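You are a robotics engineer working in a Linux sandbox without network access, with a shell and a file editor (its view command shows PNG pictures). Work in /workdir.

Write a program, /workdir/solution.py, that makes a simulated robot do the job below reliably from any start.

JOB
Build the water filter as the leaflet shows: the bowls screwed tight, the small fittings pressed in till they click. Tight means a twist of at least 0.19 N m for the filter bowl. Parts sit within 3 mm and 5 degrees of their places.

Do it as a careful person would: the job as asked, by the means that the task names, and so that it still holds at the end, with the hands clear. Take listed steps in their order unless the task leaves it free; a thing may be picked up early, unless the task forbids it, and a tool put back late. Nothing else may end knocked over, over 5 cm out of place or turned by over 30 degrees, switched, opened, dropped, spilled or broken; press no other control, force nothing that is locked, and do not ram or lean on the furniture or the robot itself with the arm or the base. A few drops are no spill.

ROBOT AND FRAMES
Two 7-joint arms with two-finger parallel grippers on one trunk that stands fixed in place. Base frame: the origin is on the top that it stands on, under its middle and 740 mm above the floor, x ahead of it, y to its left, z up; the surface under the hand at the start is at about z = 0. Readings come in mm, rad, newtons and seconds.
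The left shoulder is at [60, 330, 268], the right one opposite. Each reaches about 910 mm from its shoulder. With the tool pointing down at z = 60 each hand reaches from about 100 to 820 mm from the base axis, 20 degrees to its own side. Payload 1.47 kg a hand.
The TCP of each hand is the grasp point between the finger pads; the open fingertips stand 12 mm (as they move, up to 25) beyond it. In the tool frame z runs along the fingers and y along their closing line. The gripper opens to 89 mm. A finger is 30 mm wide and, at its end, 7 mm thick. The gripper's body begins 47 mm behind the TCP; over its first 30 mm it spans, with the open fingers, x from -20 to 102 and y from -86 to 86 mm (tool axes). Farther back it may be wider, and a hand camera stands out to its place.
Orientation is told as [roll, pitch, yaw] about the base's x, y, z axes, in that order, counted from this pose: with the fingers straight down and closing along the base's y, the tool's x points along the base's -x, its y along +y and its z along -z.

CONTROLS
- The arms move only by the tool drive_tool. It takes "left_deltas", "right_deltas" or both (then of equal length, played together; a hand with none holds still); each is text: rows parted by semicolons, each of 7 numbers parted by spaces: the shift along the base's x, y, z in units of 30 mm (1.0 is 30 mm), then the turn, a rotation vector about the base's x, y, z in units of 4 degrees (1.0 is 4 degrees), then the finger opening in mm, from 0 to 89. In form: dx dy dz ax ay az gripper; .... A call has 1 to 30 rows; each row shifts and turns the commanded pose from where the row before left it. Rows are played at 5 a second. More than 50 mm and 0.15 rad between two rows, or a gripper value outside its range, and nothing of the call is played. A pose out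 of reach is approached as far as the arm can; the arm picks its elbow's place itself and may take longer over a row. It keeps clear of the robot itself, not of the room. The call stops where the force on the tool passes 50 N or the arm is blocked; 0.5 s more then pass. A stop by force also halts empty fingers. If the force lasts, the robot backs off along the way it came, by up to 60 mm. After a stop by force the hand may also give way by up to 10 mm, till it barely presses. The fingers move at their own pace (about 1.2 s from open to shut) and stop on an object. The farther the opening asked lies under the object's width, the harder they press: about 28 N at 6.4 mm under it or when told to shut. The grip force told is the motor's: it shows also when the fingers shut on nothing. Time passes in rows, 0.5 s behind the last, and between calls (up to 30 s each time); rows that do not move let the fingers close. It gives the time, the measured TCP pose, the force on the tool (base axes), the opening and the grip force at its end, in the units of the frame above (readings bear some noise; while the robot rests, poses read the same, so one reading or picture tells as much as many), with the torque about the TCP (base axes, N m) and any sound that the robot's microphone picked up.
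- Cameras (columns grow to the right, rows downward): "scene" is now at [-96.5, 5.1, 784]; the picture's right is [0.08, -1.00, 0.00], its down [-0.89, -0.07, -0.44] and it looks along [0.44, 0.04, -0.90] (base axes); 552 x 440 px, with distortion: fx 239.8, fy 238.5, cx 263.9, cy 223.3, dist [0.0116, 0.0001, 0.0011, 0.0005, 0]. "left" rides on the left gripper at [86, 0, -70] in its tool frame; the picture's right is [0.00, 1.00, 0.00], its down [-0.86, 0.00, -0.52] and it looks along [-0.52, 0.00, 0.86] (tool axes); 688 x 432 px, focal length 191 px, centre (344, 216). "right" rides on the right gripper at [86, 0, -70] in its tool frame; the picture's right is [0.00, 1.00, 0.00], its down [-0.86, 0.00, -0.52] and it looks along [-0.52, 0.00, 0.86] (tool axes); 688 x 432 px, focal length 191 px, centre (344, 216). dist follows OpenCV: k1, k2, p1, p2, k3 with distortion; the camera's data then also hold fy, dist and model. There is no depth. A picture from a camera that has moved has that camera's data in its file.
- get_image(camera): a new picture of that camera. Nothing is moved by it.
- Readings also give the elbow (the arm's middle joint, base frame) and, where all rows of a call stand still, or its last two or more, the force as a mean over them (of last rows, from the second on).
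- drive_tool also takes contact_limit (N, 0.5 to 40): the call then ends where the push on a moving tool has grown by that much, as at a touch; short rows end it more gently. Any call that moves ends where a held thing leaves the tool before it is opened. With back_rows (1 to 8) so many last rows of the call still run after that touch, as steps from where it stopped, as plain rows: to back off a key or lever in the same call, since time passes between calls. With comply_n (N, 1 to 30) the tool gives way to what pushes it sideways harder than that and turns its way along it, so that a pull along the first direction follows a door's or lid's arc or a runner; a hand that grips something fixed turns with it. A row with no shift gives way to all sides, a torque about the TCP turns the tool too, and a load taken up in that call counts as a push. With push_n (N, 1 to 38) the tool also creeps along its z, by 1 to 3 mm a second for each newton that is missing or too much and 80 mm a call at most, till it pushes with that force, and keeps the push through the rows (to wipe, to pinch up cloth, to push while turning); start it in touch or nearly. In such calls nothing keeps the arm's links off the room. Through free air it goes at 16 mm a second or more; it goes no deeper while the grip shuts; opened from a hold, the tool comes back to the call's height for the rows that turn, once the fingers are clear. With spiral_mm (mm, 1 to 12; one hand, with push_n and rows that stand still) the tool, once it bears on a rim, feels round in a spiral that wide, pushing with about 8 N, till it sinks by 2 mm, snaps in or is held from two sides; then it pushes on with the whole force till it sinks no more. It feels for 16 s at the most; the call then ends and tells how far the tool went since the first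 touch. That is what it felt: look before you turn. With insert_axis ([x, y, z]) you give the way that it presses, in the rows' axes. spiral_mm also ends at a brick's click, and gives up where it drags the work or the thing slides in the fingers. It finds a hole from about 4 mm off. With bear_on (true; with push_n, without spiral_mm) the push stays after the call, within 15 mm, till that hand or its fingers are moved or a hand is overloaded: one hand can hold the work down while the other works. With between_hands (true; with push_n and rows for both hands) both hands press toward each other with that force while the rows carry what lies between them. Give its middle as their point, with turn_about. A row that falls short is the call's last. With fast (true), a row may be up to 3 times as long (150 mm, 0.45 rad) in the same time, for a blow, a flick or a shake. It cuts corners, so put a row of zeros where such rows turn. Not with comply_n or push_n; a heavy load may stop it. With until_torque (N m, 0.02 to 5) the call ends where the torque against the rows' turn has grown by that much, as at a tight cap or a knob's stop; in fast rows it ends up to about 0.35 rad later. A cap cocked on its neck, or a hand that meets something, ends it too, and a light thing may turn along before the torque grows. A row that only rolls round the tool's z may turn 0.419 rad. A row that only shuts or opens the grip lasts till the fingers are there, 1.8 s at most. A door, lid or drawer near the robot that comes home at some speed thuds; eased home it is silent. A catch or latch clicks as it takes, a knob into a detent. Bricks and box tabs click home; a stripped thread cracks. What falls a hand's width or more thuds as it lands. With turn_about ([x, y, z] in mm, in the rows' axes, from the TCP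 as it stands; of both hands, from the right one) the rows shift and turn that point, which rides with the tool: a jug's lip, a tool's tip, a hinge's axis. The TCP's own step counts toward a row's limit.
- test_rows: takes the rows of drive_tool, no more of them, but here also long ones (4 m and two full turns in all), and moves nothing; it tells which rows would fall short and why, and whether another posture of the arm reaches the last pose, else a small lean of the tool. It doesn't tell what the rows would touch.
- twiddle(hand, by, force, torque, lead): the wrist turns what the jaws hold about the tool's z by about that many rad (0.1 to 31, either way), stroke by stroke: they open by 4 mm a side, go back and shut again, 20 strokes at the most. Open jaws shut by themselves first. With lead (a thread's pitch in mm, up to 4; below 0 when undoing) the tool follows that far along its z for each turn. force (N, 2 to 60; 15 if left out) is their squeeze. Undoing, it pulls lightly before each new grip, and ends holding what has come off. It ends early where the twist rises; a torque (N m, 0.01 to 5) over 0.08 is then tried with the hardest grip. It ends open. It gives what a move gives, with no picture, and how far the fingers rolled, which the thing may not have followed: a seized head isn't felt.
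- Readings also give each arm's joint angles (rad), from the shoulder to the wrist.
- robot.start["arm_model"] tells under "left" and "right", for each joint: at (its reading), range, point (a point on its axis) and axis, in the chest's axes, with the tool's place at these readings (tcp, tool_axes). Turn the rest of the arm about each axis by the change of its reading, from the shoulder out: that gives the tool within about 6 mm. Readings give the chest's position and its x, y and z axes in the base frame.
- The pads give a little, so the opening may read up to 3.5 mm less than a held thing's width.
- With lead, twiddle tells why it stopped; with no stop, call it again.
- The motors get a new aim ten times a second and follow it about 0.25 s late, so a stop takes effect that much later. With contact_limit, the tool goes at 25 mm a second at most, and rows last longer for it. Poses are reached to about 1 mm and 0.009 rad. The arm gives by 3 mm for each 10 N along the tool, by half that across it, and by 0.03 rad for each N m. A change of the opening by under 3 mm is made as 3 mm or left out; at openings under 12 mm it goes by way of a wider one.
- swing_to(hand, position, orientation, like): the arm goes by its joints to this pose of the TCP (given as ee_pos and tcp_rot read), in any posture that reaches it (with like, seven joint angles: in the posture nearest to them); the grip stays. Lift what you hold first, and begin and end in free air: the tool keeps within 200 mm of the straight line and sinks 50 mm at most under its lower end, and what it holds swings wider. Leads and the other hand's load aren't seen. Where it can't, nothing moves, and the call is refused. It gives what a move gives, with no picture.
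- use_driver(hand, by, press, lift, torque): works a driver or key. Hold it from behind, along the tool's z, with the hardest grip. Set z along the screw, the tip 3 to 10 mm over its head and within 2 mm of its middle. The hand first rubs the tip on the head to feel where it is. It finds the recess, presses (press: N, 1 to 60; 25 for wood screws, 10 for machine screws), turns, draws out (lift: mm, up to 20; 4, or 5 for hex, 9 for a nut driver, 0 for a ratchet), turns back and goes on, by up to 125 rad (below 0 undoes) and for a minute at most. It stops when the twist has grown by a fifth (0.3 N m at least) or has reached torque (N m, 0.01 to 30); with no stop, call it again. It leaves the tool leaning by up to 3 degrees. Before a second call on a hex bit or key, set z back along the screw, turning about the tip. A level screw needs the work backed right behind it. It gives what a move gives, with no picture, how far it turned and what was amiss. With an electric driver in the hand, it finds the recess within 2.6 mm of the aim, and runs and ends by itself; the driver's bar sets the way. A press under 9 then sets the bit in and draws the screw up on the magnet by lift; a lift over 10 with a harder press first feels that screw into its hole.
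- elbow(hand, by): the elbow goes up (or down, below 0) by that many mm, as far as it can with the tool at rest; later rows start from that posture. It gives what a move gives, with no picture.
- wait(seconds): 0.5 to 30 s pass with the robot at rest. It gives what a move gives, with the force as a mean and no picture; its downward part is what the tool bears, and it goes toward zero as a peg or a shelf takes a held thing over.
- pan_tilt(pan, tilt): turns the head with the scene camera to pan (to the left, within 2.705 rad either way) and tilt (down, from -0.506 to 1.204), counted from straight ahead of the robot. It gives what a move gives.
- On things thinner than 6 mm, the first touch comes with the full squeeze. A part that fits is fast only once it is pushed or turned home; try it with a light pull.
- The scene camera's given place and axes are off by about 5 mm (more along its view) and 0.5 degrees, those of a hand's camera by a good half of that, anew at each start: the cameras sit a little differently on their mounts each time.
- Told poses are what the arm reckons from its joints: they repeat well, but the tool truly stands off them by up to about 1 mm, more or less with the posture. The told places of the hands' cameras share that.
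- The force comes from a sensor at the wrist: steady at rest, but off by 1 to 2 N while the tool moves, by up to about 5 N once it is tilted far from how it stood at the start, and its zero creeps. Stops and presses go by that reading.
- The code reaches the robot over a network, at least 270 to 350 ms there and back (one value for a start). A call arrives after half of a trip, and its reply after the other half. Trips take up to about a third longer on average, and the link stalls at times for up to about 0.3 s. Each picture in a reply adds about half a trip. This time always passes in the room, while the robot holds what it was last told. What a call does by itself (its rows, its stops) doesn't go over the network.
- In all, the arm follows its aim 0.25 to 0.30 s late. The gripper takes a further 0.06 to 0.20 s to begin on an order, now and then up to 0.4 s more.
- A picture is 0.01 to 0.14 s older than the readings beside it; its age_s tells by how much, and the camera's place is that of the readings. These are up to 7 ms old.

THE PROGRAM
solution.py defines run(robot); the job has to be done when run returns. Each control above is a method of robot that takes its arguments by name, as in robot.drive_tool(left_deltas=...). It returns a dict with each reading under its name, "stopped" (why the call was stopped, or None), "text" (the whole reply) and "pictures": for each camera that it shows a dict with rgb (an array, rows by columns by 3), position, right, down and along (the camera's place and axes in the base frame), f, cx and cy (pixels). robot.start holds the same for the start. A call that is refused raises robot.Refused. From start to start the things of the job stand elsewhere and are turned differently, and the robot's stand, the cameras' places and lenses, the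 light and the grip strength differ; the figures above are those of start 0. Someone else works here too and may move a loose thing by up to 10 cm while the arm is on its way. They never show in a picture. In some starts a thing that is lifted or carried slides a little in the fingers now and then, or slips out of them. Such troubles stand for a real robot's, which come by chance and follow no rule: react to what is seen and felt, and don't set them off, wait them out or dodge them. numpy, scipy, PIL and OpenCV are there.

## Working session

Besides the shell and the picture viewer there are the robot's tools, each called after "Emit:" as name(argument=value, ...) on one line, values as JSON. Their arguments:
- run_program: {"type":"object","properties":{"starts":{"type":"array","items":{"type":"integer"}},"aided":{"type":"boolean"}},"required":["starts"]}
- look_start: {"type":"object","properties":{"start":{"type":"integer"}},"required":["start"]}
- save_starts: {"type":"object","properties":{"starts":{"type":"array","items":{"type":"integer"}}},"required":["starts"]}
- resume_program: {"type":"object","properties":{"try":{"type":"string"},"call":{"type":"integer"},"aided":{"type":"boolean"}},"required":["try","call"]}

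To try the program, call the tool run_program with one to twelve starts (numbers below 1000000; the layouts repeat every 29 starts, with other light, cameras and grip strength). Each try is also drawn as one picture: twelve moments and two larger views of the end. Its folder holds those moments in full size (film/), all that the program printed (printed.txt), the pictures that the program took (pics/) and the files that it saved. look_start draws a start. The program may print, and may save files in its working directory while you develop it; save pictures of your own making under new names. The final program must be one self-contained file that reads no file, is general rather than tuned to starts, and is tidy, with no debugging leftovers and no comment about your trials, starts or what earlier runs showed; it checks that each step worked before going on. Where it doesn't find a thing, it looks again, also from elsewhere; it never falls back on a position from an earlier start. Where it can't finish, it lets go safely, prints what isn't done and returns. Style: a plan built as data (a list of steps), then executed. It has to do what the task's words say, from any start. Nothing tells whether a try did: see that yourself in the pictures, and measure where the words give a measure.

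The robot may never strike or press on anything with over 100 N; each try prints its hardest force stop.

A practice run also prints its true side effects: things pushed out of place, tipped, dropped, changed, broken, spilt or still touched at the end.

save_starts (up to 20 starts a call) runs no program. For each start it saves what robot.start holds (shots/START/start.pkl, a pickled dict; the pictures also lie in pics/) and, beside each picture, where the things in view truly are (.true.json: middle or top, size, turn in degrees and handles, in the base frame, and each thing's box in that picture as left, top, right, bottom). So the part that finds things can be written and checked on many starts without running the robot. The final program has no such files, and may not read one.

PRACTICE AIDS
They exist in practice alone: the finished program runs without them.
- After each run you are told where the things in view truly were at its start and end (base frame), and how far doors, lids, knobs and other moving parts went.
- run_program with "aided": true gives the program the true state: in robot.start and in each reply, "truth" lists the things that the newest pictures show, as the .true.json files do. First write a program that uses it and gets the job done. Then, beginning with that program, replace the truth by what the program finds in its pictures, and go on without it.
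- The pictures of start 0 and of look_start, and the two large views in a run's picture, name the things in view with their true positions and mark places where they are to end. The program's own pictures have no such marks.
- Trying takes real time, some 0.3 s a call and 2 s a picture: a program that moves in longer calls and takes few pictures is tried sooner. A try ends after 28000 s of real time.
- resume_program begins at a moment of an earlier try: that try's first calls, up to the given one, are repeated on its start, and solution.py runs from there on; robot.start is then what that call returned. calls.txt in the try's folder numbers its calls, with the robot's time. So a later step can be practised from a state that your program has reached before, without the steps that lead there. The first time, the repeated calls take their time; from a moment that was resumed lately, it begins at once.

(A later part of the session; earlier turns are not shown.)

```bash
cd /workdir && cat src/a_geom.py src/b_robot.py src/c_parts.py
```

```text
"""Assembles the water filter of the leaflet with two arms and their hand cameras.

Lengths are in mm and angles in rad. A pose is a 4x4 matrix in the robot's base frame. A part's own frame has its
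origin at its foot and z along the axis on which it is mounted.
"""
import time
from collections import namedtuple
from contextlib import suppress
from dataclasses import dataclass, field
from functools import cache
from itertools import islice, product

import cv2
import numpy as np
from scipy.sparse.csgraph import dijkstra
from scipy.spatial.transform import Rotation

cv2.setNumThreads(1)

HANDS = ("left", "right")
X, Y, Z = np.eye(3)
DEG = np.pi / 180
GREY, BEIGE, STEEL, WHITE, BLACK, BLUE, RED, GREEN, ORANGE, CHROME, GLASS = range(11)
UNKNOWN = -1


class Trouble(Exception):
    """An action did not work out; the step looks again and starts over."""


# ---------------------------------------------------------------------------------------------------- geometry

def unit(v):
    v = np.asarray(v, float)
    return v / np.maximum(np.linalg.norm(v, axis=-1, keepdims=True), 1e-12)


def cross(a, b):
    return a[..., [1, 2, 0]] * b[..., [2, 0, 1]] - a[..., [2, 0, 1]] * b[..., [1, 2, 0]]


def rot(vector):
    return Rotation.from_rotvec(vector).as_matrix()


def rotvec(matrix):
    return Rotation.from_matrix(matrix).as_rotvec()


def pose(place=(0, 0, 0), turn=np.eye(3)):
    place, turn = np.asarray(place, float), np.asarray(turn, float)
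    out = np.zeros(np.broadcast_shapes(place.shape[:-1], turn.shape[:-2]) + (4, 4))
    out[..., :3, :3], out[..., :3, 3], out[..., 3, 3] = turn, place, 1
    return out


def inverse(frame):
    back = np.swapaxes(frame[..., :3, :3], -1, -2)
    return pose(-(back @ frame[..., :3, 3:])[..., 0], back)


def apply(frame, points):
    """Points (n, 3) of a frame, or of each of many frames, in the parent's axes."""
    return np.asarray(points, float) @ np.swapaxes(frame[..., :3, :3], -1, -2) + frame[..., None, :3, 3]


def shifted(frame, by):
    out = frame.copy()
    out[..., :3, 3] += by
    return out


def turned(frame, vector, about):
    """The frame turned by a rotation vector about a point."""
    turn = rot(vector)
    return pose(about + turn @ (frame[:3, 3] - about), turn @ frame[:3, :3])


def angle_between(a, b):
    return float(np.arccos(np.clip(unit(a) @ unit(b), -1, 1)))


def axes_along(z, x=X):
    """A rotation whose third column is z and whose first is as near to x as can be."""
    z = unit(z)
    if abs(z @ unit(x)) > 0.999:
        x = Y if abs(z[1]) < 0.9 else X
    y = unit(cross(z, np.asarray(x, float)))
    return np.column_stack([cross(y, z), y, z])


def line_of_poses(start, end, step=25.0, turn_step=0.11):
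    """Evenly spaced poses after start up to end."""
    turn, way = rotvec(end[:3, :3] @ start[:3, :3].T), end[:3, 3] - start[:3, 3]
    count = max(1, int(np.ceil(max(np.linalg.norm(way) / step, np.linalg.norm(turn) / turn_step))))
    share = np.arange(1, count + 1)[:, None] / count
    return pose(start[:3, 3] + share * way, rot(share * turn) @ start[:3, :3])


def through(poses, **steps):
    """The poses along straight legs from the first to the last."""
    return np.concatenate([line_of_poses(a, b, **steps) for a, b in zip(poses, poses[1:])])


def least_turn(a, b):
    """The rotation vector that takes one direction to another by the shortest way."""
    return unit(cross(a, b)) * angle_between(a, b)


class Solids:
    """A set of cylinders and boxes, each with a frame at its middle, half sizes, a bore radius and a colour."""

    def __init__(self, frames=(), halves=(), round_=(), bores=(), colours=()):
        self.frames = np.reshape(frames, (-1, 4, 4)).astype(float)
        self.halves = np.reshape(halves, (-1, 3)).astype(float)
        self.round = np.asarray(round_, bool)
        self.bores = np.asarray(bores, float)
        self.colours = np.asarray(colours, int)

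    def _fields(self):
        return self.frames, self.halves, self.round, self.bores, self.colours

    def __len__(self):
        return len(self.frames)

    def __add__(self, other):
        return Solids(*(np.concatenate(pair) for pair in zip(self._fields(), other._fields())))

    def __getitem__(self, which):
        return Solids(*(values[which] for values in self._fields()))

    def at(self, frame):
        return Solids(frame @ self.frames, *self._fields()[1:])

    def grown(self, by):
        return Solids(self.frames, np.maximum(self.halves + by, 0.1), *self._fields()[2:])

    def _depths(self, relative, points, which=slice(None)):
        """Signed distances (k, n) of points from solids, bores left aside, given the points' frame in each solid's."""
        rows = relative[:, :3].transpose(1, 0, 2).reshape(-1, 4).astype(np.float32)
        x, y, z = np.abs(rows[:, :3] @ np.transpose(points).astype(np.float32) + rows[:, 3:]).reshape(3, len(relative), len(points))
        half, is_round = self.halves[which].T[..., None].astype(np.float32), self.round[which]
        x[is_round], y[is_round] = np.sqrt(x[is_round] ** 2 + y[is_round] ** 2), -1e4
        x, y, z = x - half[0], y - half[1], z - half[2]
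        inside = np.minimum(np.maximum(np.maximum(x, y), z), 0)
        return np.sqrt(np.maximum(x, 0) ** 2 + np.maximum(y, 0) ** 2 + np.maximum(z, 0) ** 2) + inside

    def distance(self, points, enough=60.0):
        """How far each point (..., 3) lies from the nearest solid, capped at enough."""
        flat, back = np.reshape(points, (-1, 3)), inverse(self.frames)
        out = np.full(len(flat), enough)
        for first in range(0, len(flat), 1000):
            some = flat[first:first + 1000]
            middle = some.mean(0)
            near = self._depths(back, [middle])[:, 0] < np.linalg.norm(some - middle, axis=1).max() + enough
            out[first:first + 1000] = self._depths(back[near], some, near).min(0, initial=enough)
        return out.reshape(np.shape(points)[:-1])

    def clearance(self, frames, clusters, enough):
        """The least gap, capped at enough, between the solids and a body of clustered balls, at each of its poses."""
        out, back = np.full(len(frames), enough), inverse(self.frames)
        for middle, span, balls in clusters:
            free = np.flatnonzero(out > 0)
            solids, poses = np.nonzero(self._depths(back, apply(frames[free], [middle])[:, 0]) < span + out[free])
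            for first in range(0, len(poses), 800):
                which, some = solids[first:first + 800], free[poses[first:first + 800]]
                np.minimum.at(out, some, (self._depths(back[which] @ frames[some], balls[:, :3], which) - balls[:, 3]).min(1))
        return out

    def cast(self, origin, rays):
        """Where each ray first enters a solid, in lengths of the ray, and that solid's number (inf and -1 for none)."""
        heading, offsets = unit(rays.mean(0)), self.frames[:, :3, 3] - origin
        ranges, sizes = np.linalg.norm(offsets, axis=1) + 1e-9, np.linalg.norm(self.halves, axis=1)
        cone = np.arccos(min((unit(rays) @ heading).min(), 1)) + np.arcsin(np.minimum(sizes / ranges, 1))
        numbers = np.flatnonzero((ranges < sizes) | (np.arccos(np.clip(offsets @ heading / ranges, -1, 1)) < cone))
        if not len(numbers):
            return np.full(len(rays), np.inf), np.full(len(rays), -1)
        near = self[numbers]
        o = apply(inverse(near.frames), [origin]).reshape(1, -1, 3)
        d = (rays @ near.frames[:, :3, :3].transpose(1, 0, 2).reshape(3, -1)).reshape(len(rays), -1, 3)
        d[np.abs(d) < 1e-9] = 1e-9
        middle, half = -o / d, near.halves / np.abs(d)
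        enter, leave = (np.moveaxis(bound, 2, 0) for bound in (middle - half, middle + half))
        enter, leave = np.maximum(np.maximum(*enter[:2]), enter[2]), np.minimum(np.minimum(*leave[:2]), leave[2])
        a = d[..., 0] ** 2 + d[..., 1] ** 2
        b = (o[..., 0] * d[..., 0] + o[..., 1] * d[..., 1]) / a
        c = o[..., 0] ** 2 + o[..., 1] ** 2
        root = np.sqrt(np.maximum(b * b - (c - near.halves[:, 0] ** 2) / a, 0))
        enter = np.where(near.round, np.maximum(enter, -b - root), enter)
        leave = np.where(near.round, np.minimum(leave, -b + root), leave)
        root = np.sqrt(np.maximum(b * b - (c - near.bores ** 2) / a, 0))
        enter = np.where((near.bores > 0) & (np.abs(enter + b) < root), root - b, enter)
        enter = np.where((enter < leave) & (enter > 0), enter, np.inf)
        depth = enter.min(1)
        return depth, np.where(np.isfinite(depth), numbers[enter.argmin(1)], -1)

    def outline(self, eye, spacing):
        """Points along the edges and the flanks as seen from the eye, and their directions."""
        points, ways = [], []
        for frame, half, is_round, bore in zip(self.frames, self.halves + 0.03, self.round, self.bores):
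            own, lines = [], []
            if is_round:
                for radius in (half[0], bore - 0.03)[:1 + (bore > 0)]:
                    around = np.linspace(0, 2 * np.pi, max(8, int(2 * np.pi * radius / spacing)), endpoint=False)
                    ring = np.column_stack([np.cos(around), np.sin(around), 0 * around])
                    own += [(radius * ring + z * Z, ring[:, [1, 0, 2]] * (-1, 1, 0)) for z in (-half[2], half[2])]
                x, y, _ = (eye - frame[:3, 3]) @ frame[:3, :3]
                if np.hypot(x, y) > half[0]:
                    flanks = np.arctan2(y, x) + np.array([-1, 1]) * np.arccos(half[0] / np.hypot(x, y))
                    lines = [(half[0] * np.array([np.cos(a), np.sin(a), 0]), 2) for a in flanks]
            else:
                lines = [(half * np.roll((0, a, b), k), k) for k in range(3) for a in (-1, 1) for b in (-1, 1)]
            for middle, k in lines:
                count = min(int(2 * half[k] / spacing + 0.5), 50)
                way = np.tile(np.eye(3)[k], (count, 1))
                own.append((middle + way * half[k] * ((2 * np.arange(count)[:, None] + 1) / max(count, 1) - 1), way))
            points.append(apply(frame, np.concatenate([pair[0] for pair in own])))
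            ways.append(np.concatenate([pair[1] for pair in own]) @ frame[:3, :3].T)
        return np.concatenate(points), np.concatenate(ways)

    def beads(self):
        """Balls (n, 4) strung along the axes of the cylinders."""
        return np.array([(*(frame[:3, 3] + z * frame[:3, 2]), half[0]) for frame, half in zip(self.frames, self.halves)
                         for z in np.linspace(-half[2], half[2], int(1.6 * half[2] / half[0]) + 2)])

    def skin(self, spacing):
        """Points about spacing apart over the surfaces."""
        points = []
        for frame, half, is_round in zip(self.frames, self.halves, self.round):
            ticks = [np.linspace(-h, h, int(np.ceil(2 * h / spacing)) + 1) for h in half]
            if is_round:
                around = np.linspace(0, 2 * np.pi, max(8, int(2 * np.pi * half[0] / spacing)), endpoint=False)
                own = [(half[0] * np.cos(a), half[0] * np.sin(a), z) for a in around for z in ticks[2]]
                own += [(0, 0, -half[2]), (0, 0, half[2])]
            else:
                grid = np.stack(np.meshgrid(*ticks), -1).reshape(-1, 3)
                own = grid[(np.abs(grid) > half - 1e-6).any(1)]
            points.append(apply(frame, own))
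        return np.concatenate(points)


def clustered(points, radii=0.0, size=55.0):
    """Balls sorted into neighbourhoods (middle, radius, balls), those farthest along z first."""
    balls = np.column_stack([points, np.broadcast_to(radii, len(points))]).astype(np.float32)
    cells = np.unique((points[:, ::-1] + (0, 0, size / 2)) // size, axis=0, return_inverse=True)[1].ravel()
    groups = [balls[cells == cell] for cell in range(cells.max(), -1, -1)]
    middles = [(group.max(0) + group.min(0))[:3] / 2 for group in groups]
    return [(middle, (np.linalg.norm(group[:, :3] - middle, axis=1) + group[:, 3]).max(), group) for middle, group in zip(middles, groups)]


def rod(start, end, radius, colour=UNKNOWN, bore=0.0):
    start, end = np.asarray(start, float), np.asarray(end, float)
    half = (radius, radius, np.linalg.norm(end - start) / 2)
    return Solids(pose((start + end) / 2, axes_along(end - start)), half, [True], [bore], [colour])


def post(low, high, radius, colour=UNKNOWN, bore=0.0, at=(0, 0)):
    return rod((*at, low), (*at, high), radius, colour, bore)


def block(xs, ys, zs, colour=UNKNOWN):
    spans = np.array([xs, ys, zs], float)
    return Solids(pose(spans.mean(1)), np.abs(spans[:, 1] - spans[:, 0]) / 2, [False], [0], [colour])


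def slab(half_x, half_y, zs, corner, colour):
    """A block with rounded corners."""
    x, y = half_x - corner, half_y - corner
    return joined([block((-half_x, half_x), (-y, y), zs, colour), block((-x, x), (-half_y, half_y), zs, colour)]
                  + [post(*zs, corner, colour, at=(a * x, b * y)) for a in (-1, 1) for b in (-1, 1)])


def joined(pieces):
    return sum(pieces, Solids())


def note(*a, **k): pass  # DEV


# ---------------------------------------------------------------------------------------------------- the robot's build

TOOL_DOWN = np.diag([-1.0, 1.0, -1.0])
OPEN = 89.0
CAMERA_MOUNT = pose((86, 0, -70), np.column_stack([Y, (-0.85592, 0, -0.51712), (-0.51712, 0, 0.85592)]))
MAST = post(0, 45, 52) + block((-75, 65), (-30, 30), (45, 160)) + rod((0, 0, 150), (-110, 0, 800), 38)

# Balls (link, x, y, z, radius) that cover the right arm standing straight up; the left one is its mirror image.
ARM_BALLS = np.array([
    (0, 0, 0, 265, 56), (1, 0, 70, 268, 58), (1, 0, 80, 320, 55), (1, 0, 65, 375, 55), (1, 0, 20, 410, 55),
    (1, 0, 0, 460, 52), (2, 10, 0, 510, 54), (2, 52, 15, 561, 54), (3, 52, -65, 561, 52), (3, 20, -70, 610, 52),
    (3, -15, -55, 655, 52), (3, -25, -10, 690, 50), (3, -25, 0, 735, 46), (4, -25, 0, 780, 46), (4, -25, -25, 820, 48),
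    (4, -25, -52, 860, 46), (4, -25, -55, 903, 46), (5, -25, 0, 903, 48), (5, -63, 0, 903, 48), (5, -101, 0, 895, 46),
    (5, -65, 0, 935, 44), (5, -101, 0, 940, 45), (5, -101, 0, 980, 43)], float)
UPPER_ARM, FOREARM, WRIST = ARM_BALLS[:, 0] <= 2, ARM_BALLS[:, 0] >= 4, ARM_BALLS[:, 0] >= 5
SEEDS = np.array([(side * a, -0.5, -side * b, 2.1, -side * c, 1.3, 0) for side in (-1, 1) for a, b, c in
                  ((0.1, 0.1, 0), (0.6, 0.5, 0.3), (1.3, 0.9, 0.7), (0.3, 0.9, -0.8), (0, 0, 1.6))])
# The hand out to the side and the shoulder's bulge turned away from the work.
PARKED = np.array([-2.7, -0.1, 1.0, 1.95, 0.1, 1.55, 0])
# Balls (x, y, z, radius) that cover a gripper at any opening, in the tool frame.
HAND_BALLS = np.array([(0, 0, 0, 32), (0, 48, -5, 27), (0, -48, -5, 27), (0, 62, -45, 28), (0, -62, -45, 28), (0, 26, -78, 40),
                       (0, -26, -78, 40), (0, 0, -130, 50), (88, 0, -80, 27), (55, 0, -106, 18), (-42, 0, -105, 34)], float)


def tool_turn(roll=0.0, pitch=0.0, yaw=0.0):
    return Rotation.from_euler("xyz", [roll, pitch, yaw]).as_matrix() @ TOOL_DOWN


def fingertip(gap):
    """How far the fingertips stand beyond the TCP at this opening."""
< truncated lines 310-340 >
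... -47)), block((-29, 29), (-51, 51), (-115, -70)), post(-160, -105, 43),
               block((-57, -28), (-19, 19), (-135, -79)), rod((82, 0, -88), (34, 0, -120), 8),
               block((-14, 14), (-16, 16), (-26, 0)).at(pose((85, 0, -69), CAMERA_MOUNT[:3, :3] @ rot(Z * np.pi / 2)))])


@cache
def hand_body(shut, wide):
    """Clustered balls over the gripper as its fingers move between two openings, with an allowance round the palm."""
    tips, palm, beads = pads(shut).skin(10.0), PALM.skin(17.0), finger_links(wide).beads()
    tips, palm = np.vstack([pads(wide).skin(10.0), tips[tips[:, 2] > fingertip(shut) - 1]]), palm[PALM.distance(palm) > -0.5]
    return (clustered(np.vstack([tips, beads[:, :3]]), np.r_[np.zeros(len(tips)), beads[:, 3] + 2], 70.0)
            + clustered(palm, 7.0, 110.0))


class Arm:
    """Kinematics of one arm, for many postures (n, 7) at once."""

    def __init__(self, model, chest):
        self.zero = np.array(model["at"])
        self.low, self.high = np.array(model["range"]).T
        self.points = apply(chest, model["point"])
        self.axes = unit(np.array(model["axis"]) @ chest[:3, :3].T)
        self.tool = chest @ pose(model["tcp"], np.array(model["tool_axes"]).T)
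        self.foot = self.points[0] * (1, 1, 0)
        self.column = post(0, 250, 54, at=self.foot[:2]) + post(0, 45, 66, at=self.foot[:2])
        self.skews = np.array([cross(axis, np.eye(3)).T for axis in self.axes])
        self.ball_links = ARM_BALLS[:, 0].astype(int)
        back = inverse(self.links(np.zeros((1, 7)))[0])[self.ball_links]
        upright = ARM_BALLS[:, 1:4] * (1, np.sign(self.axes[0, 2]), 1) + self.foot
        self.ball_places = apply(back, upright[:, None])[:, 0]

    def links(self, joints):
        """How each link is displaced (n, 7, 4, 4) from the model's posture."""
        by = (joints - self.zero)[..., None, None]
        turns = np.eye(3) + np.sin(by) * self.skews + (1 - np.cos(by)) * (self.skews @ self.skews)
        frames = pose(self.points - (turns @ self.points[..., None])[..., 0], turns)
        for k in range(1, 7):
            frames[:, k] = frames[:, k - 1] @ frames[:, k]
        return frames

    def tools(self, joints):
        return self.links(joints)[:, 6] @ self.tool

    def balls(self, joints):
        frames = self.links(joints)[:, self.ball_links]
        return (frames[..., :3, :3] @ self.ball_places[..., None])[..., 0] + frames[..., :3, 3]

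    def solids(self, joints):
        """The arm and its gripper in one posture, roughly."""
        middles = np.vstack([self.balls(joints[None])[0], apply(self.tools(joints[None])[0], HAND_BALLS[:, :3])])
        radii = np.r_[ARM_BALLS[:, 4], HAND_BALLS[:, 3]]
        return Solids(pose(middles), radii[:, None] * (1, 1, 0.85), radii > 0, 0 * radii, 0 * radii + UNKNOWN)

    def clearance(self, joints, obstacles, with_hand=False):
        """For each posture, how far the arm, and the gripper if asked, keep from the obstacles and from each other."""
        balls, hand = self.balls(joints), apply(self.tools(joints), HAND_BALLS[:, :3])
        gaps = (obstacles.distance(np.swapaxes(balls[:, ~UPPER_ARM], 0, 1), 110.0).T - ARM_BALLS[~UPPER_ARM, 4]).min(1)
        if with_hand:
            gaps = np.minimum(gaps, (obstacles.distance(hand, 110.0) - HAND_BALLS[:, 3]).min(1))
        outer, radii = np.concatenate([balls[:, WRIST], hand], 1), np.r_[ARM_BALLS[WRIST, 4], HAND_BALLS[:, 3]]
        apart = np.linalg.norm(outer[:, :, None] - balls[:, None, UPPER_ARM], axis=3) - radii[:, None] - ARM_BALLS[UPPER_ARM, 4]
        return np.minimum(gaps, apart.min((1, 2)))

    def _correction(self, joints, targets):
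        """The least change of the joints that takes the tool to the targets, and how far off it is in mm."""
        frames = self.links(joints)
        tool = frames[:, 6] @ self.tool
        axes = (frames[..., :3, :3] @ self.axes[..., None])[..., 0]
        points = (frames[..., :3, :3] @ self.points[..., None])[..., 0] + frames[..., :3, 3]
        rates = np.concatenate([cross(axes, tool[:, None, :3, 3] - points) / 300, axes], 2)
        left = targets[..., :3, :3] @ np.swapaxes(tool[:, :3, :3], 1, 2)
        sine = (left[:, [2, 0, 1], [1, 2, 0]] - left[:, [1, 2, 0], [2, 0, 1]]) / 2
        angle = np.arctan2(np.linalg.norm(sine, axis=1), (np.trace(left, axis1=1, axis2=2) - 1) / 2)
        error = np.concatenate([(targets[..., :3, 3] - tool[:, :3, 3]) / 300, unit(sine) * angle[:, None]], 1)
        gram = np.swapaxes(rates, 1, 2) @ rates + 1e-4 * np.eye(6)
        return (rates @ np.linalg.solve(gram, error[..., None]))[..., 0], 300 * np.linalg.norm(error, axis=1)

    def room(self, joints):
        """The least distance of any joint from its stops."""
        return np.minimum(joints - self.low, self.high - joints).min(-1)

    def postures(self, targets):
        """Postures, with the elbow swung to various sides, that reach the targets, and the number of each one's target."""
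        which = np.repeat(np.arange(len(targets)), len(SEEDS))
        aims, joints = np.asarray(targets)[which], np.tile(SEEDS, (len(targets), 1))
        reach = aims[:, :3, 3] - 200 * aims[:, :3, 2] - self.foot
        joints[:, 0] += np.arctan2(reach[:, 1], reach[:, 0]) * self.axes[0, 2]
        errors = np.full(len(joints), np.inf)
        for _ in range(24):
            busy = errors > 0.5
            if not busy.any():
                break
            some = joints[busy]
            seen = np.einsum("ni,nij->nj", aims[busy, :3, 0], self.tools(some)[:, :3, :2])
            some[:, 6] += np.arctan2(seen[:, 1], seen[:, 0]) * np.sign(self.axes[6] @ self.tool[:3, 2])
            change, errors[busy] = self._correction(some, aims[busy])
            some += change * np.minimum(1, 0.4 / np.maximum(np.abs(change).max(1, keepdims=True), 1e-9))
            some[:, :6] = np.clip(some[:, :6], self.low[:6] + 0.15, self.high[:6] - 0.15)
            joints[busy] = some
        joints[:, 6] = (joints[:, 6] + np.pi) % (2 * np.pi) - np.pi
        found = (errors < 1) & (self.room(joints) > 0.08)
        return joints[found], which[found]

    def follow(self, joints, path):
        """The postures (n, m, 7) that the arm passes along m poses, and whether it can follow from each start."""
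        passed, fine = [], np.ones(len(joints), bool)
        for target in path:
            before = joints
            for _ in range(2):
                change, error = self._correction(joints, target)
                joints = joints + np.clip(change, -0.5, 0.5)
            room = self.room(joints)
            fine &= (error < 12) & (np.abs(joints - before).max(1) < 0.45)
            fine &= (room > 0.06) | (room >= self.room(before) - 1e-3)
            passed.append(joints)
            if not fine.any():
                break
        return np.stack(passed, 1), fine

    def awkwardness(self, wrists):
        """A quick guess at the strain from where the wrist is."""
        near, far = np.linalg.norm((wrists - self.foot)[..., :2], axis=-1), np.linalg.norm(wrists - self.foot - 268 * Z, axis=-1)
        return (np.interp(near, (140, 210, 250, 350), (2.0, 1.0, 0.5, 0.0), left=np.inf)
                + np.interp(far, (660, 715), (0.0, 0.6), right=np.inf))

    def strain(self, joints):
        """How awkward postures are: near their stops, or with the elbow swung far over."""
        cramped = np.maximum(0.5 - self.room(joints), 0) * 4
        return cramped + 0.25 * np.abs(joints[..., 2]) + 0.15 * np.abs(joints[..., 4]) + np.maximum(-joints[..., 1] - 1.2, 0)


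def arms_of(readings):
    chest = pose(readings["chest position"], np.array(readings["chest axes"]).T)
    return {hand: Arm(readings["arm_model"][hand], chest) for hand in HANDS}


# ---------------------------------------------------------------------------------------------------- the things

UPRIGHT, UPSIDE_DOWN = np.eye(3), rot(np.pi * X)
ON_SIDE, ON_OTHER_SIDE = rot(np.pi / 2 * X), rot(-np.pi / 2 * X)


def cartridge_shape(colour):
    return post(0, 72.2, 17.4, colour)


def spout_shape():
    bend = [(26 * (np.cos(a) - 1), 0, 101.5 + 26 * np.sin(a)) for a in np.linspace(0, np.pi, 7)]
    course = [(0, 0, 30), *bend, (-51.5, 0, 96)]
    return joined([rod(a, b, 4.6, CHROME) for a, b in zip(course, course[1:])] + [post(0.5, 13.5, 4.3, CHROME), post(13.5, 30, 9.6, CHROME)])


BOWL_SHAPE = (post(80.3, 95, 27.9, BLUE) + post(95, 97.2, 25.8, BLUE) + post(0, 14, 28, BLUE, bore=25.8)
              + post(14, 80.3, 27, GLASS, bore=25.8))
STOPPER_SHAPE = post(13.9, 31, 9, RED) + post(31, 31.8, 7.9, RED) + post(1, 13.9, 4.35, RED)
ELBOW_SHAPE = joined([post(13.9, 37.4, 7.7, BLUE), post(37.4, 39.6, 5.3, BLUE), rod((0, 0, 30.2), (-23.8, 0, 30.2), 7.7, BLUE),
                      rod((-23.8, 0, 30.2), (-27.6, 0, 30.2), 6.6, WHITE), post(0.7, 13.9, 4.1, WHITE)])
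KNOB_SHAPE = post(0, 18.3, 12.7, GREEN)

SEATS = {WHITE: (0, 88), BLACK: (0, 3), ORANGE: (0, -82)}
RED_SOCKET, BLUE_SOCKET, SPOUT_SOCKET, KNOB_SHAFT = (-22, 142), (22, 142), (22, -140), (-22, -140)
BASE_FEATURES = joined(
    [post(32, 32.3, 14.7, RED, at=RED_SOCKET), post(32, 32.3, 14.7, BLUE, at=BLUE_SOCKET),
     post(32, 35, 10.5, at=KNOB_SHAFT), post(35, 50, 3, at=KNOB_SHAFT)]
    + [post(32, 48.4, 10.1, WHITE, at=place) for place in (RED_SOCKET, BLUE_SOCKET, SPOUT_SOCKET)]
    + [post(32, 44.1, 22.2, WHITE, at=place) + post(44.1, 44.5, 21.3, colour, at=place) + post(44, 60, 7.2, WHITE, at=place)
       for colour, place in SEATS.items()])
BASE_SHAPE = BASE_FEATURES + slab(47.9, 164.9, (0, 31.7), 17, STEEL)
BASE_BULK = BASE_FEATURES + block((-48, 48), (-165, 165), (0, 32))
BASE_MARKS = BASE_FEATURES[np.isin(BASE_FEATURES.colours, (RED, BLUE, BLACK, ORANGE))]

HOLDERS = ((-60, 286), (60, 275.5), (95, -85))
HOLDER_POSTS = joined(post(8, 24, 10, BEIGE, at=place) for place in HOLDERS)
BOARD_SHAPE = slab(129.8, 329.5, (0, 8), 16, BEIGE) + HOLDER_POSTS
BOARD_BULK = block((-130, 130), (-330, 330), (-8, 8))
LEAFLET_SHAPE = block((0, 1), (-210, 210), (0, 297), WHITE).at(pose(4 * Z, rot(30 * DEG * Y)))
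LEAFLET_BULK = LEAFLET_SHAPE + block((130, 195), (-210, 210), (0, 260))
WALL = block((400, 500), (-900, 900), (0, 900))
TABLE = block((-300, 900), (-900, 900), (-100, 0), GREY)


# Groups (colour, points, weight) of points that show a colour, or do not; the search goes by the anchor.
Pattern = namedtuple("Pattern", "groups anchor")
LEAFLET_PATTERN = Pattern([(WHITE, np.array([(x, y, 5) for x in (7, 13, 19) for y in range(-200, 201, 25)]), 1.0),
                           (WHITE, np.linspace((-7, -200, 3), (-7, 200, 3), 21), -1.0),
                           (WHITE, np.array([(8, -219, 5), (8, 219, 5)]), -0.15)], np.array([7, 0, 5]))


def pattern_of(shape):
    groups, colours = [], [colour for colour in dict.fromkeys(shape.colours) if colour not in (GLASS, UNKNOWN)]
    for colour in colours:
        own = shape[shape.colours == colour]
        spacing = np.sqrt((own.halves[:, 0] * own.halves[:, 1:].sum(1)).sum() / 5)
        outer = own.grown(8).skin(1.5 * spacing)
        groups += [(colour, own.grown(-2).skin(spacing), 1 / len(colours)),
                   (colour, outer[own.distance(outer) > 6], -0.7 / len(colours))]
    return Pattern(groups, shape.frames[0, :3, 3])


def yawed(turn, count, span=2 * np.pi):
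    """A turn swung about the vertical to evenly spaced headings."""
    return rot((np.arange(count) - count // 2)[:, None] * span / count * Z) @ turn


# Where the pads may press: a line through the part, the way the jaws close, the width there, how far the part
# reaches beside the line, how much of the line the pads must cover, and how unwelcome the hold is.
Hold = namedtuple("Hold", "start end closing width depth needed toll", defaults=[0.0])


@dataclass(eq=False)
class Kind:
    """A sort of part: its shape, the ways in which it can rest on a flat top, and where it can be held."""
    shape: Solids
    rests: np.ndarray
    holds: list
    fits_holder: bool = False
    reversible: bool = False
    sure: float = 0.75

    def __post_init__(self):
        self.skin, self.pattern = self.shape.skin(3.0), pattern_of(self.shape)
        self.centre = np.average(self.shape.frames[:, :3, 3], 0, self.shape.halves.prod(1))
        self.body, self.middle = clustered(self.shape.skin(9.0)), (self.skin.max(0) + self.skin.min(0)) / 2
        self.round = np.abs(self.shape.frames[:, :2, 3]).max() < 1

    def lowest(self, turn):
        """How far the lowest point lies above the origin when the part is turned so."""
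        frames, halves = self.shape.frames, self.shape.halves
        upright = np.abs(frames[:, :3, 2] @ turn[2])
        return (frames[:, :3, 3] @ turn[2] - halves[:, 2] * upright - halves[:, 0] * np.sqrt(np.maximum(1 - upright ** 2, 0))).min()

    def resting(self, turn, spot):
        """The pose in which the part, turned so, rests with its middle over a spot."""
        return pose(spot - (*(turn[:2] @ self.middle), self.lowest(turn)), turn)

    def alike(self, frame):
        """The poses in which the part fills the same space."""
        if not self.round:
            return frame[None]
        turn = axes_along(frame[:3, 2], cross(Z, frame[:3, 2]) if abs(frame[2, 2]) < 0.9 else X)
        ends = [np.eye(4)] + [turned(np.eye(4), np.pi * Y, self.middle)] * self.reversible
        return np.concatenate([pose(frame[:3, 3], turn) @ end @ pose(turn=yawed(UPRIGHT, 24)) for end in ends])


ROLLED, FLAT = yawed(ON_SIDE, 24), np.concatenate([yawed(ON_SIDE, 24), yawed(ON_OTHER_SIDE, 24)])
CARTRIDGES = {colour: Kind(cartridge_shape(colour), np.concatenate([[UPRIGHT], ROLLED[:12]]),
                           [Hold(2 * Z, 70 * Z, X, 35.0, 17.4, 19), Hold((-16, 0, 36), (16, 0, 36), Z, 72.5, 17.4, 19, 1.0)],
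                           reversible=True) for colour in SEATS}
BOWL = Kind(BOWL_SHAPE, np.concatenate([[UPRIGHT, UPSIDE_DOWN], yawed(ON_SIDE, 36)]), [Hold(2 * Z, 95 * Z, X, 56.0, 24, 22)])
STOPPER = Kind(STOPPER_SHAPE, np.concatenate([[UPSIDE_DOWN], ROLLED]), [Hold(14 * Z, 31.5 * Z, X, 18.5, 9.3, 9), Hold(1 * Z, 13 * Z, X, 9.0, 9.3, 7, 0.8),
                                                                      Hold((-4, 0, 16.4), (4, 0, 16.4), Z, 31.0, 9.3, 7, 0.8)], fits_holder=True)
ELBOW = Kind(ELBOW_SHAPE, FLAT, [Hold((-10, 0, 24), (-10, 0, 36.5), X, 35.5, 7.8, 8), Hold((-3, 0, 22), (-3, 0, 37), Y, 15.5, 12, 12),
                                 Hold((-4, 0, 20), (4, 0, 20), Z, 39.0, 7.8, 7, 0.4), Hold((0, 0, 14), (0, 0, 21), X, 15.5, 7.8, 4, 0.6),
                                 Hold((-23, 0, 30.2), (-10, 0, 30.2), Z, 15.5, 7.8, 8, 0.6)], fits_holder=True)
KNOB = Kind(KNOB_SHAPE, np.concatenate([[UPRIGHT, UPSIDE_DOWN], ROLLED[::2]]), [Hold(1 * Z, 18 * Z, X, 25.5, 12.8, 9)])
SPOUT = Kind(spout_shape(), np.concatenate([yawed(ON_SIDE, 48), yawed(ON_OTHER_SIDE, 48)]),
             [Hold((-5, 0, 92), (-5, 0, 120), Y, 9.5, 15, 22), Hold(40 * Z, 95 * Z, X, 9.5, 6.5, 7)], fits_holder=True, sure=0.5)
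```

```bash
cd /workdir && sed -n 26,62p src/b_robot.py; cat src/d_vision.py
```

```text
    return Rotation.from_euler("xyz", [roll, pitch, yaw]).as_matrix() @ TOOL_DOWN


def fingertip(gap):
    """How far the fingertips stand beyond the TCP at this opening."""
    return np.sqrt(55.0 ** 2 - (gap / 2 - 9) ** 2) - 29.9


def pads(gap):
    """The ends of the fingers in the tool frame."""
    tip, half = fingertip(gap), gap / 2
    return joined(block((-15, 15), (side * half, side * (half + 7.5)), (tip - 38, tip), BLACK)
                  + block((-11, 11), (side * (half + 7), side * (half + 13)), (tip - 40, tip - 9), BLACK) for side in (-1, 1))


def finger_links(gap):
    tip, half = fingertip(gap), gap / 2
    crank = np.arcsin((half - 9) / 55) + 0.41
    pieces = []
    for side in (-1, 1):
        root, bend = (0, side * (half + 11), tip - 44), (0, side * (half + 22), tip - 56)
        knee = (0, side * (35 + 50 * np.sin(crank)), -91 + 50 * np.cos(crank))
        pieces += [rod(np.add(root, 17 * X), np.subtract(root, 17 * X), 8, BLACK), rod(root, (0, side * 20, -76), 9, BLACK),
                   rod(root, bend, 8, BLACK), rod(bend, knee, 8, BLACK), rod(knee, (0, side * 35, -91), 8, BLACK)]
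    return joined(pieces)


def fingers(gap):
    return pads(gap) + finger_links(gap)


# The open fingertips as the hand's camera sees them; they tell where the camera truly sits.
OPEN_TIPS = joined(block((-13.27, 13.27), (side * 44.21, side * 46.21), (-25, 10.83), BLACK)
                   + block((-14.44, 14.44), (side * 46.21, side * 52.65), (-26, 12.25), BLACK)
                   + block((-14.44, 14.44), (side * 50.21, side * 53.56), (-26, 0), BLACK) for side in (-1, 1))
PALM = joined([block((-20, 20), (-50, 50), (-80, -47)), block((-29, 29), (-51, 51), (-115, -70)), post(-160, -105, 43),
               block((-57, -28), (-19, 19), (-135, -79)), rod((82, 0, -88), (34, 0, -120), 8),
# ---------------------------------------------------------------------------------------------------- pictures

# How plain colours look against the table: mean and spread of log brightness, red over green and green over blue.
SHADES = [
    (GREY, (-0.05, -0.002, -0.002), (0.22, 0.014, 0.019)), (BEIGE, (-0.03, 0.065, 0.125), (0.26, 0.018, 0.032)),
    (STEEL, (0.12, -0.018, -0.026), (0.20, 0.013, 0.017)), (WHITE, (0.38, 0.006, 0.005), (0.17, 0.016, 0.021)),
    (WHITE, (-0.15, 0.020, 0.030), (0.30, 0.014, 0.020)), (BLACK, (-1.15, 0.015, -0.008), (0.36, 0.026, 0.036)),
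    (BLUE, (-0.40, -0.20, -0.23), (0.33, 0.080, 0.060)), (BLUE, (-0.65, -0.07, -0.12), (0.25, 0.045, 0.050)),
    (RED, (-0.55, 0.46, 0.04), (0.32, 0.100, 0.060)), (GREEN, (-0.55, -0.27, 0.22), (0.34, 0.090, 0.065)),
    (ORANGE, (-0.30, 0.26, 0.38), (0.35, 0.045, 0.085))]
Fit = namedtuple("Fit", "pose match seen")
Edges = namedtuple("Edges", "points normals pixels found")


def likeness(rgb):
    """How likely pixels, scaled so that the table is 1, show each plain colour; the colour is the first axis."""
    r, g, b = np.moveaxis(rgb + np.float32(0.06), -1, 0)
    features = np.log((r + g + b) / 3.18), (r - g) / (r + g), (g - b) / (g + b)
    odds = np.zeros((CHROME, *r.shape), np.float32)
    for colour, means, spreads in SHADES:
        off = 1 + sum(((feature - mean) / spread) ** 2 for feature, mean, spread in zip(features, means, spreads)) / 7
        odds[colour] += 1 / (off * off) ** 2 / off / float(np.prod(spreads))
    return odds / odds.sum(0)


def firmness(shifts, turns, axes=np.eye(3)):
    """How firmly a guessed pose is held, from its likely errors along and about the axes."""
    both = np.kron(np.eye(2), axes)
    return both @ np.diag(1 / np.r_[np.broadcast_to(shifts, 3), np.broadcast_to(turns, 3)] ** 2) @ both.T


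class View:
    """A hand camera's picture, with the robot's own parts that may show in it."""

    def __init__(self, picture, frame, robot):
        self.picture = picture
        self.rgb, self.f, self.centre = picture["rgb"], picture["f"], np.array([picture["cx"], picture["cy"]]) - 0.5
        self.frame, self.robot = frame, robot
        self.size = np.array(self.rgb.shape[1::-1])
        sample = cv2.blur(self.rgb[:self.size[1] * 2 // 3], (5, 5))[::4, ::4].reshape(-1, 3).astype(np.float32) + 1
        sample = sample[sample.mean(1) > 0.6 * np.median(sample)]
        tint = np.abs(np.log(sample[:, 0] / sample[:, 2]) - 0.1) + np.abs(np.log(sample[:, 0] / sample[:, 1]) - 0.04)
        self.table = np.median(sample[tint <= max(np.quantile(tint, 0.25), 0.2)], 0)
        self._maps = None

    eye = property(lambda self: self.frame[:3, 3])

    def project(self, points):
        local = (points - self.eye) @ self.frame[:3, :3]
        return self.centre + self.f * local[..., :2] / np.maximum(local[..., 2:], 1), local[..., 2]

    def rays(self, pixels):
        return (pixels - self.centre) / self.f @ self.frame[:3, :2].T + self.frame[:3, 2]

    def shows(self, points, margin=3):
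        pixels, depth = self.project(points)
        return (depth > 15) & (pixels > margin).all(-1) & (pixels < self.size - 1 - margin).all(-1)

    def sample(self, pixels):
        x, y = np.moveaxis(pixels.astype(np.float32), -1, 0)
        return cv2.remap(self.rgb, x, y, cv2.INTER_LINEAR, borderMode=cv2.BORDER_REPLICATE) / self.table

    def map_of(self, colour):
        """The likeness of every pixel to a colour; chrome shows as a crowd of edges."""
        if self._maps is None:
            smooth = cv2.GaussianBlur(self.rgb / self.table, (0, 0), 0.8)
            shade = np.log(smooth + np.float32(0.1))
            busy = sum(np.abs(cv2.Sobel(shade, -1, *order)) for order in ((1, 0), (0, 1))).mean(2)
            busy = np.clip(cv2.GaussianBlur(busy, (0, 0), 2) * 1.6 - 0.25, 0, 1)
            self._maps = (255 * np.concatenate([likeness(smooth), busy[None]])).astype(np.uint8)
        return self._maps[colour] / np.float32(255)

    def cover(self, solids, margin=2):
        """Which pixels the solids cover."""
        mask = np.zeros(self.size[::-1], np.uint8)
        for k in range(len(solids)):
            pixels, depth = self.project(solids[k:k + 1].skin(max(solids.halves[k].max() / 4, solids.halves[k].min() / 2)))
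            if (depth > 5).sum() > 2:
                cv2.fillConvexPoly(mask, cv2.convexHull(np.clip(pixels[depth > 5], -9000, 9000).round().astype(np.int32)), 1)
        return cv2.dilate(mask, np.ones((2 * margin + 1,) * 2, np.uint8)) > 0

    def edges(self, own, scene, reach):
        """Follows the visible outline of the solids and finds the picture's edge within reach pixels of each point."""
        distance = max(np.linalg.norm(own.frames[:, :3, 3] - self.eye, axis=1).min(), 60)
        points, ways = own.outline(self.eye, 2.5 * distance / self.f)
        inside = self.shows(points, 4)
        if inside.sum() < 5:
            return None
        points, ways = points[inside], ways[inside]
        pixels, depth = self.project(points)
        normals = unit(self.project(points + 0.1 * ways)[0] - pixels)[:, ::-1] * (-1, 1)
        all_ = own + scene[scene.colours != GLASS] + self.robot
        hits, numbers = all_.cast(self.eye, self.rays(np.concatenate([pixels - 1.2 * normals, pixels + 1.2 * normals, pixels])))
        numbers = numbers.reshape(3, -1)[:2]
        colours = np.where(numbers < 0, UNKNOWN, all_.colours[numbers])
        is_own = (numbers >= 0) & (numbers < len(own)) & (colours != UNKNOWN)
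        keep = (hits[-len(depth):] > depth - 1.5) & (colours[0] != colours[1]) & is_own.any(0)
        if keep.sum() < 5:
            return None
        points, pixels, normals, colours = points[keep], pixels[keep], normals[keep], colours[:, keep]
        offsets, found = self._search(pixels, normals, colours, reach)
        return Edges(points, normals, pixels + offsets[:, None] * normals, found)

    def _search(self, pixels, normals, colours, reach):
        """Where along each normal the first colour gives way to the second, and whether it does."""
        steps, lines = np.arange(-reach - 2.5, reach + 3), np.arange(len(pixels))
        rgb = self.sample(pixels[:, None] + steps[:, None] * normals[:, None])
        like = np.concatenate([likeness(rgb), np.zeros((2, *rgb.shape[:2]), np.float32)])
        lead = like[colours[0], lines] - like[colours[1], lines]
        count = 2 * reach + 1
        contrast = sum(weight * lead[:, k:k + count] for k, weight in enumerate((0.25, 0.4, 0.35, -0.35, -0.4, -0.25)))
        shade = np.log(rgb + 0.1)
        change = sum(weight * shade[:, k + 1:k + 1 + count] for k, weight in enumerate((0.5, 0.5, -0.5, -0.5)))
        steepness = np.linalg.norm(change, axis=2)
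        shiny = (colours == CHROME).any(0)[:, None]
        response = np.where(shiny, 1.2, 0.5 * np.clip(contrast / 0.2, 0, 1)) * steepness / (steepness + 0.3) + np.minimum(contrast, 1) * ~shiny
        best = (response - 0.2 * (np.arange(-reach, reach + 1) / reach) ** 2).argmax(1)
        slopes = (rgb[:, :-1] - rgb[:, 1:])[lines[:, None], best[:, None] + np.arange(5)]
        slopes = np.maximum(np.einsum("nkc,nc->nk", slopes, unit(change[lines, best])), 0)
        slopes = np.maximum(slopes - 0.2 * slopes.max(1, keepdims=True), 0) + 1e-6
        return best - reach + slopes @ np.arange(-2, 3) / slopes.sum(1), response[lines, best] > 0.35

    def misfit(self, edges, points):
        """How many pixels the found edges lie from the points, and how that changes as the points move."""
        pixels, depth = self.project(points)
        slant = ((pixels - self.centre) * edges.normals).sum(1) / self.f
        rates = np.column_stack([edges.normals, -slant]) @ self.frame[:3, :3].T * (self.f / np.maximum(depth, 1))[:, None]
        return ((edges.pixels - pixels) * edges.normals).sum(1), rates


def fit(shape, guess, views, scene, firm, reaches=(8, 4, 2), pivot=None):
    """Moves a shape from a guessed pose till its outline lies on the edges in the views."""
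    shape = shape[shape.colours != GLASS]
    pivot = shape.frames[:, :3, 3].mean(0) if pivot is None else pivot
    place, traced = guess, []
    for reach in reaches:
        traced = [(view, view.edges(shape.at(place), scene, reach)) for view in views]
        traced = [(view, edges, apply(inverse(place), edges.points)) for view, edges in traced if edges]
        for scale in (0.6 * reach, 0.35 * reach, 0.25 * reach):
            middle = apply(place, [pivot])[0]
            away = np.r_[middle - apply(guess, [pivot])[0], rotvec(place[:3, :3] @ guess[:3, :3].T)]
            gram, pull = firm.copy(), -firm @ away
            for view, edges, local in traced:
                points = apply(place, local)
                errors, rates = view.misfit(edges, points)
                rates = np.hstack([rates, cross(points - middle, rates)])
                weights = edges.found / (1 + (errors / scale) ** 2) * min(1, 30 / len(errors)) / max(scale, 0.7) ** 2
                gram, pull = gram + rates.T * weights @ rates, pull + rates.T @ (weights * errors)
            step = np.linalg.solve(gram, pull)
            place = shifted(turned(place, step[3:], middle), step[:3])
    hits = [edges.found & (np.abs(view.misfit(edges, apply(place, local))[0]) < 1.2) for view, edges, local in traced]
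    seen = sum(map(len, hits))
    return Fit(place, sum(map(np.sum, hits)) / (seen + 3), seen)


def mount_from(views):
    """The camera's true place on the tool, from views of the open fingers given in the tool frame."""
    tips = fit(OPEN_TIPS, np.eye(4), views, Solids(), firmness(3.0, 0.003), (9, 5, 2, 2), CAMERA_MOUNT[:3, 3])
    return inverse(tips.pose) @ CAMERA_MOUNT if tips.match > 0.5 else CAMERA_MOUNT


def best_views(views, point, count=4):
    """The nearest views in which the robot does not hide the point."""
    views = [view for view in views if view.shows(point, 8) and view.robot.cast(view.eye, (point - view.eye)[None])[0][0] > 1]
    return sorted(views, key=lambda view: np.linalg.norm(view.eye - point))[:count]


class Evidence:
    """How much each cell of the space over the table looks like a colour, over several views."""

    CORNER, CELL, COUNT = np.array([-60.0, -720.0, 0.0]), np.array([3.0, 3.0, 4.0]), np.array([260, 480, 48])

    def __init__(self, views):
        self.views, self.open = views, []
        for view in views:
            grid = np.stack(np.meshgrid(*map(np.arange, view.size)), -1)
            self.open.append((view.rays(grid)[..., 2] < -0.2) & ~view.cover(view.robot, 3))

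    def explain(self, solids):
        """Leaves aside the pixels of things that are known."""
        self.open = [mask & ~view.cover(solids) for view, mask in zip(self.views, self.open)]

    def grid(self, colour, levels):
        """The evidence (x, y, level), from 0 to 255."""
        out = np.zeros(self.COUNT, np.uint8)
        pairs = [np.dstack([view.map_of(colour) * mask * 255, mask * 255]).astype(np.uint8) for view, mask in zip(self.views, self.open)]
        for level in levels:
            total = np.zeros((*self.COUNT[:2], 2), np.uint16)
            for view, pair in zip(self.views, pairs):
                lens = np.array([[view.f, 0, view.centre[0]], [0, view.f, view.centre[1]], [0, 0, 1]]) @ view.frame[:3, :3].T
                plane = np.column_stack([self.CELL * Y, self.CELL * X, self.CORNER + level * self.CELL * Z - view.eye])
                total += cv2.warpPerspective(pair, lens @ plane, self.COUNT[1::-1].tolist(), flags=cv2.INTER_LINEAR | cv2.WARP_INVERSE_MAP)
            out[..., level] = total[..., 0] * np.float32(255) / (total[..., 1] + np.float32(90))
        return out

    def guesses(self, pattern, turns, lifts, floors, extra=(), count=5):
        """The poses in which a pattern agrees best with the evidence.

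        It is tried in each turn, its origin that lift over the floors (x, y) that are not NaN, and in the extra poses.
        """
        points = np.vstack([group[1] for group in pattern.groups])
        tops = [(points @ turn[2]).max() + lift + np.nanmax(floors) for turn, lift in zip(turns, lifts)]
        top = max(tops + [apply(one, points)[:, 2].max() for one in extra])
        levels = range(min(int(top / self.CELL[2]) + 2, self.COUNT[2]))
        grids = {colour: self.grid(colour, levels) for colour in {group[0] for group in pattern.groups}}
        found, main = [], grids[pattern.groups[0][0]]
        peak = main.max(2) * np.isfinite(floors)
        x, y = np.nonzero((peak >= min(0.3 * 255, 0.6 * peak.max())) & np.isfinite(floors))
        for turn, lift in zip(turns, lifts):
            rise = floors[x, y] + lift + turn[2] @ pattern.anchor
            cells = np.column_stack([x, y, np.clip(np.round(rise / self.CELL[2]), 0, self.COUNT[2] - 1)]).astype(int)
            level = main[tuple(cells.T)]
            likely = np.argsort(level)[-15000:]
            likely = likely[level[likely] >= 0.3 * level.max()]
            for height in np.unique(rise[likely]):
                some = cells[likely[rise[likely] == height]]
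                values = self._scores(pattern, grids, some, turn)
                for k in np.argsort(-values)[:60:5]:
                    place = np.r_[self.CORNER[:2] + some[k, :2] * self.CELL[:2], height]
                    found.append((values[k], place - turn @ pattern.anchor, turn))
        picked, ends = [], np.array([pattern.anchor, points.mean(0), np.zeros(3)])
        apart = min(0.22 * np.ptp(points, axis=0).max(), 30)
        for value, place, turn in sorted(found, key=lambda entry: -entry[0]):
            if len(picked) == count or value < 0.03:
                break
            if all(np.linalg.norm(place + ends @ turn.T - apply(other, ends), axis=1).max() > apart for other in picked):
                picked.append(pose(place, turn))
        cells = [np.round((apply(one, [pattern.anchor]) - self.CORNER) / self.CELL).astype(int) for one in extra]
        values = np.array([self._scores(pattern, grids, cell, one[:3, :3])[0] for cell, one in zip(cells, extra)])
        return [extra[k] for k in np.argsort(-values)[:3] if values[k] > 0.03] + picked

    def _scores(self, pattern, grids, cells, turn):
        total, strides = 0, np.array([self.COUNT[1] * self.COUNT[2], self.COUNT[2], 1])
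        for colour, points, weight in pattern.groups:
            steps = np.round((points - pattern.anchor) @ turn.T / self.CELL).astype(int)
            steps[:, 2] = np.clip(steps[:, 2], -cells[:, 2].min(), self.COUNT[2] - 1 - cells[:, 2].max())
            total = total + weight * grids[colour].take((cells @ strides)[:, None] + steps @ strides, mode="clip").mean(1)
        return total / 255
```

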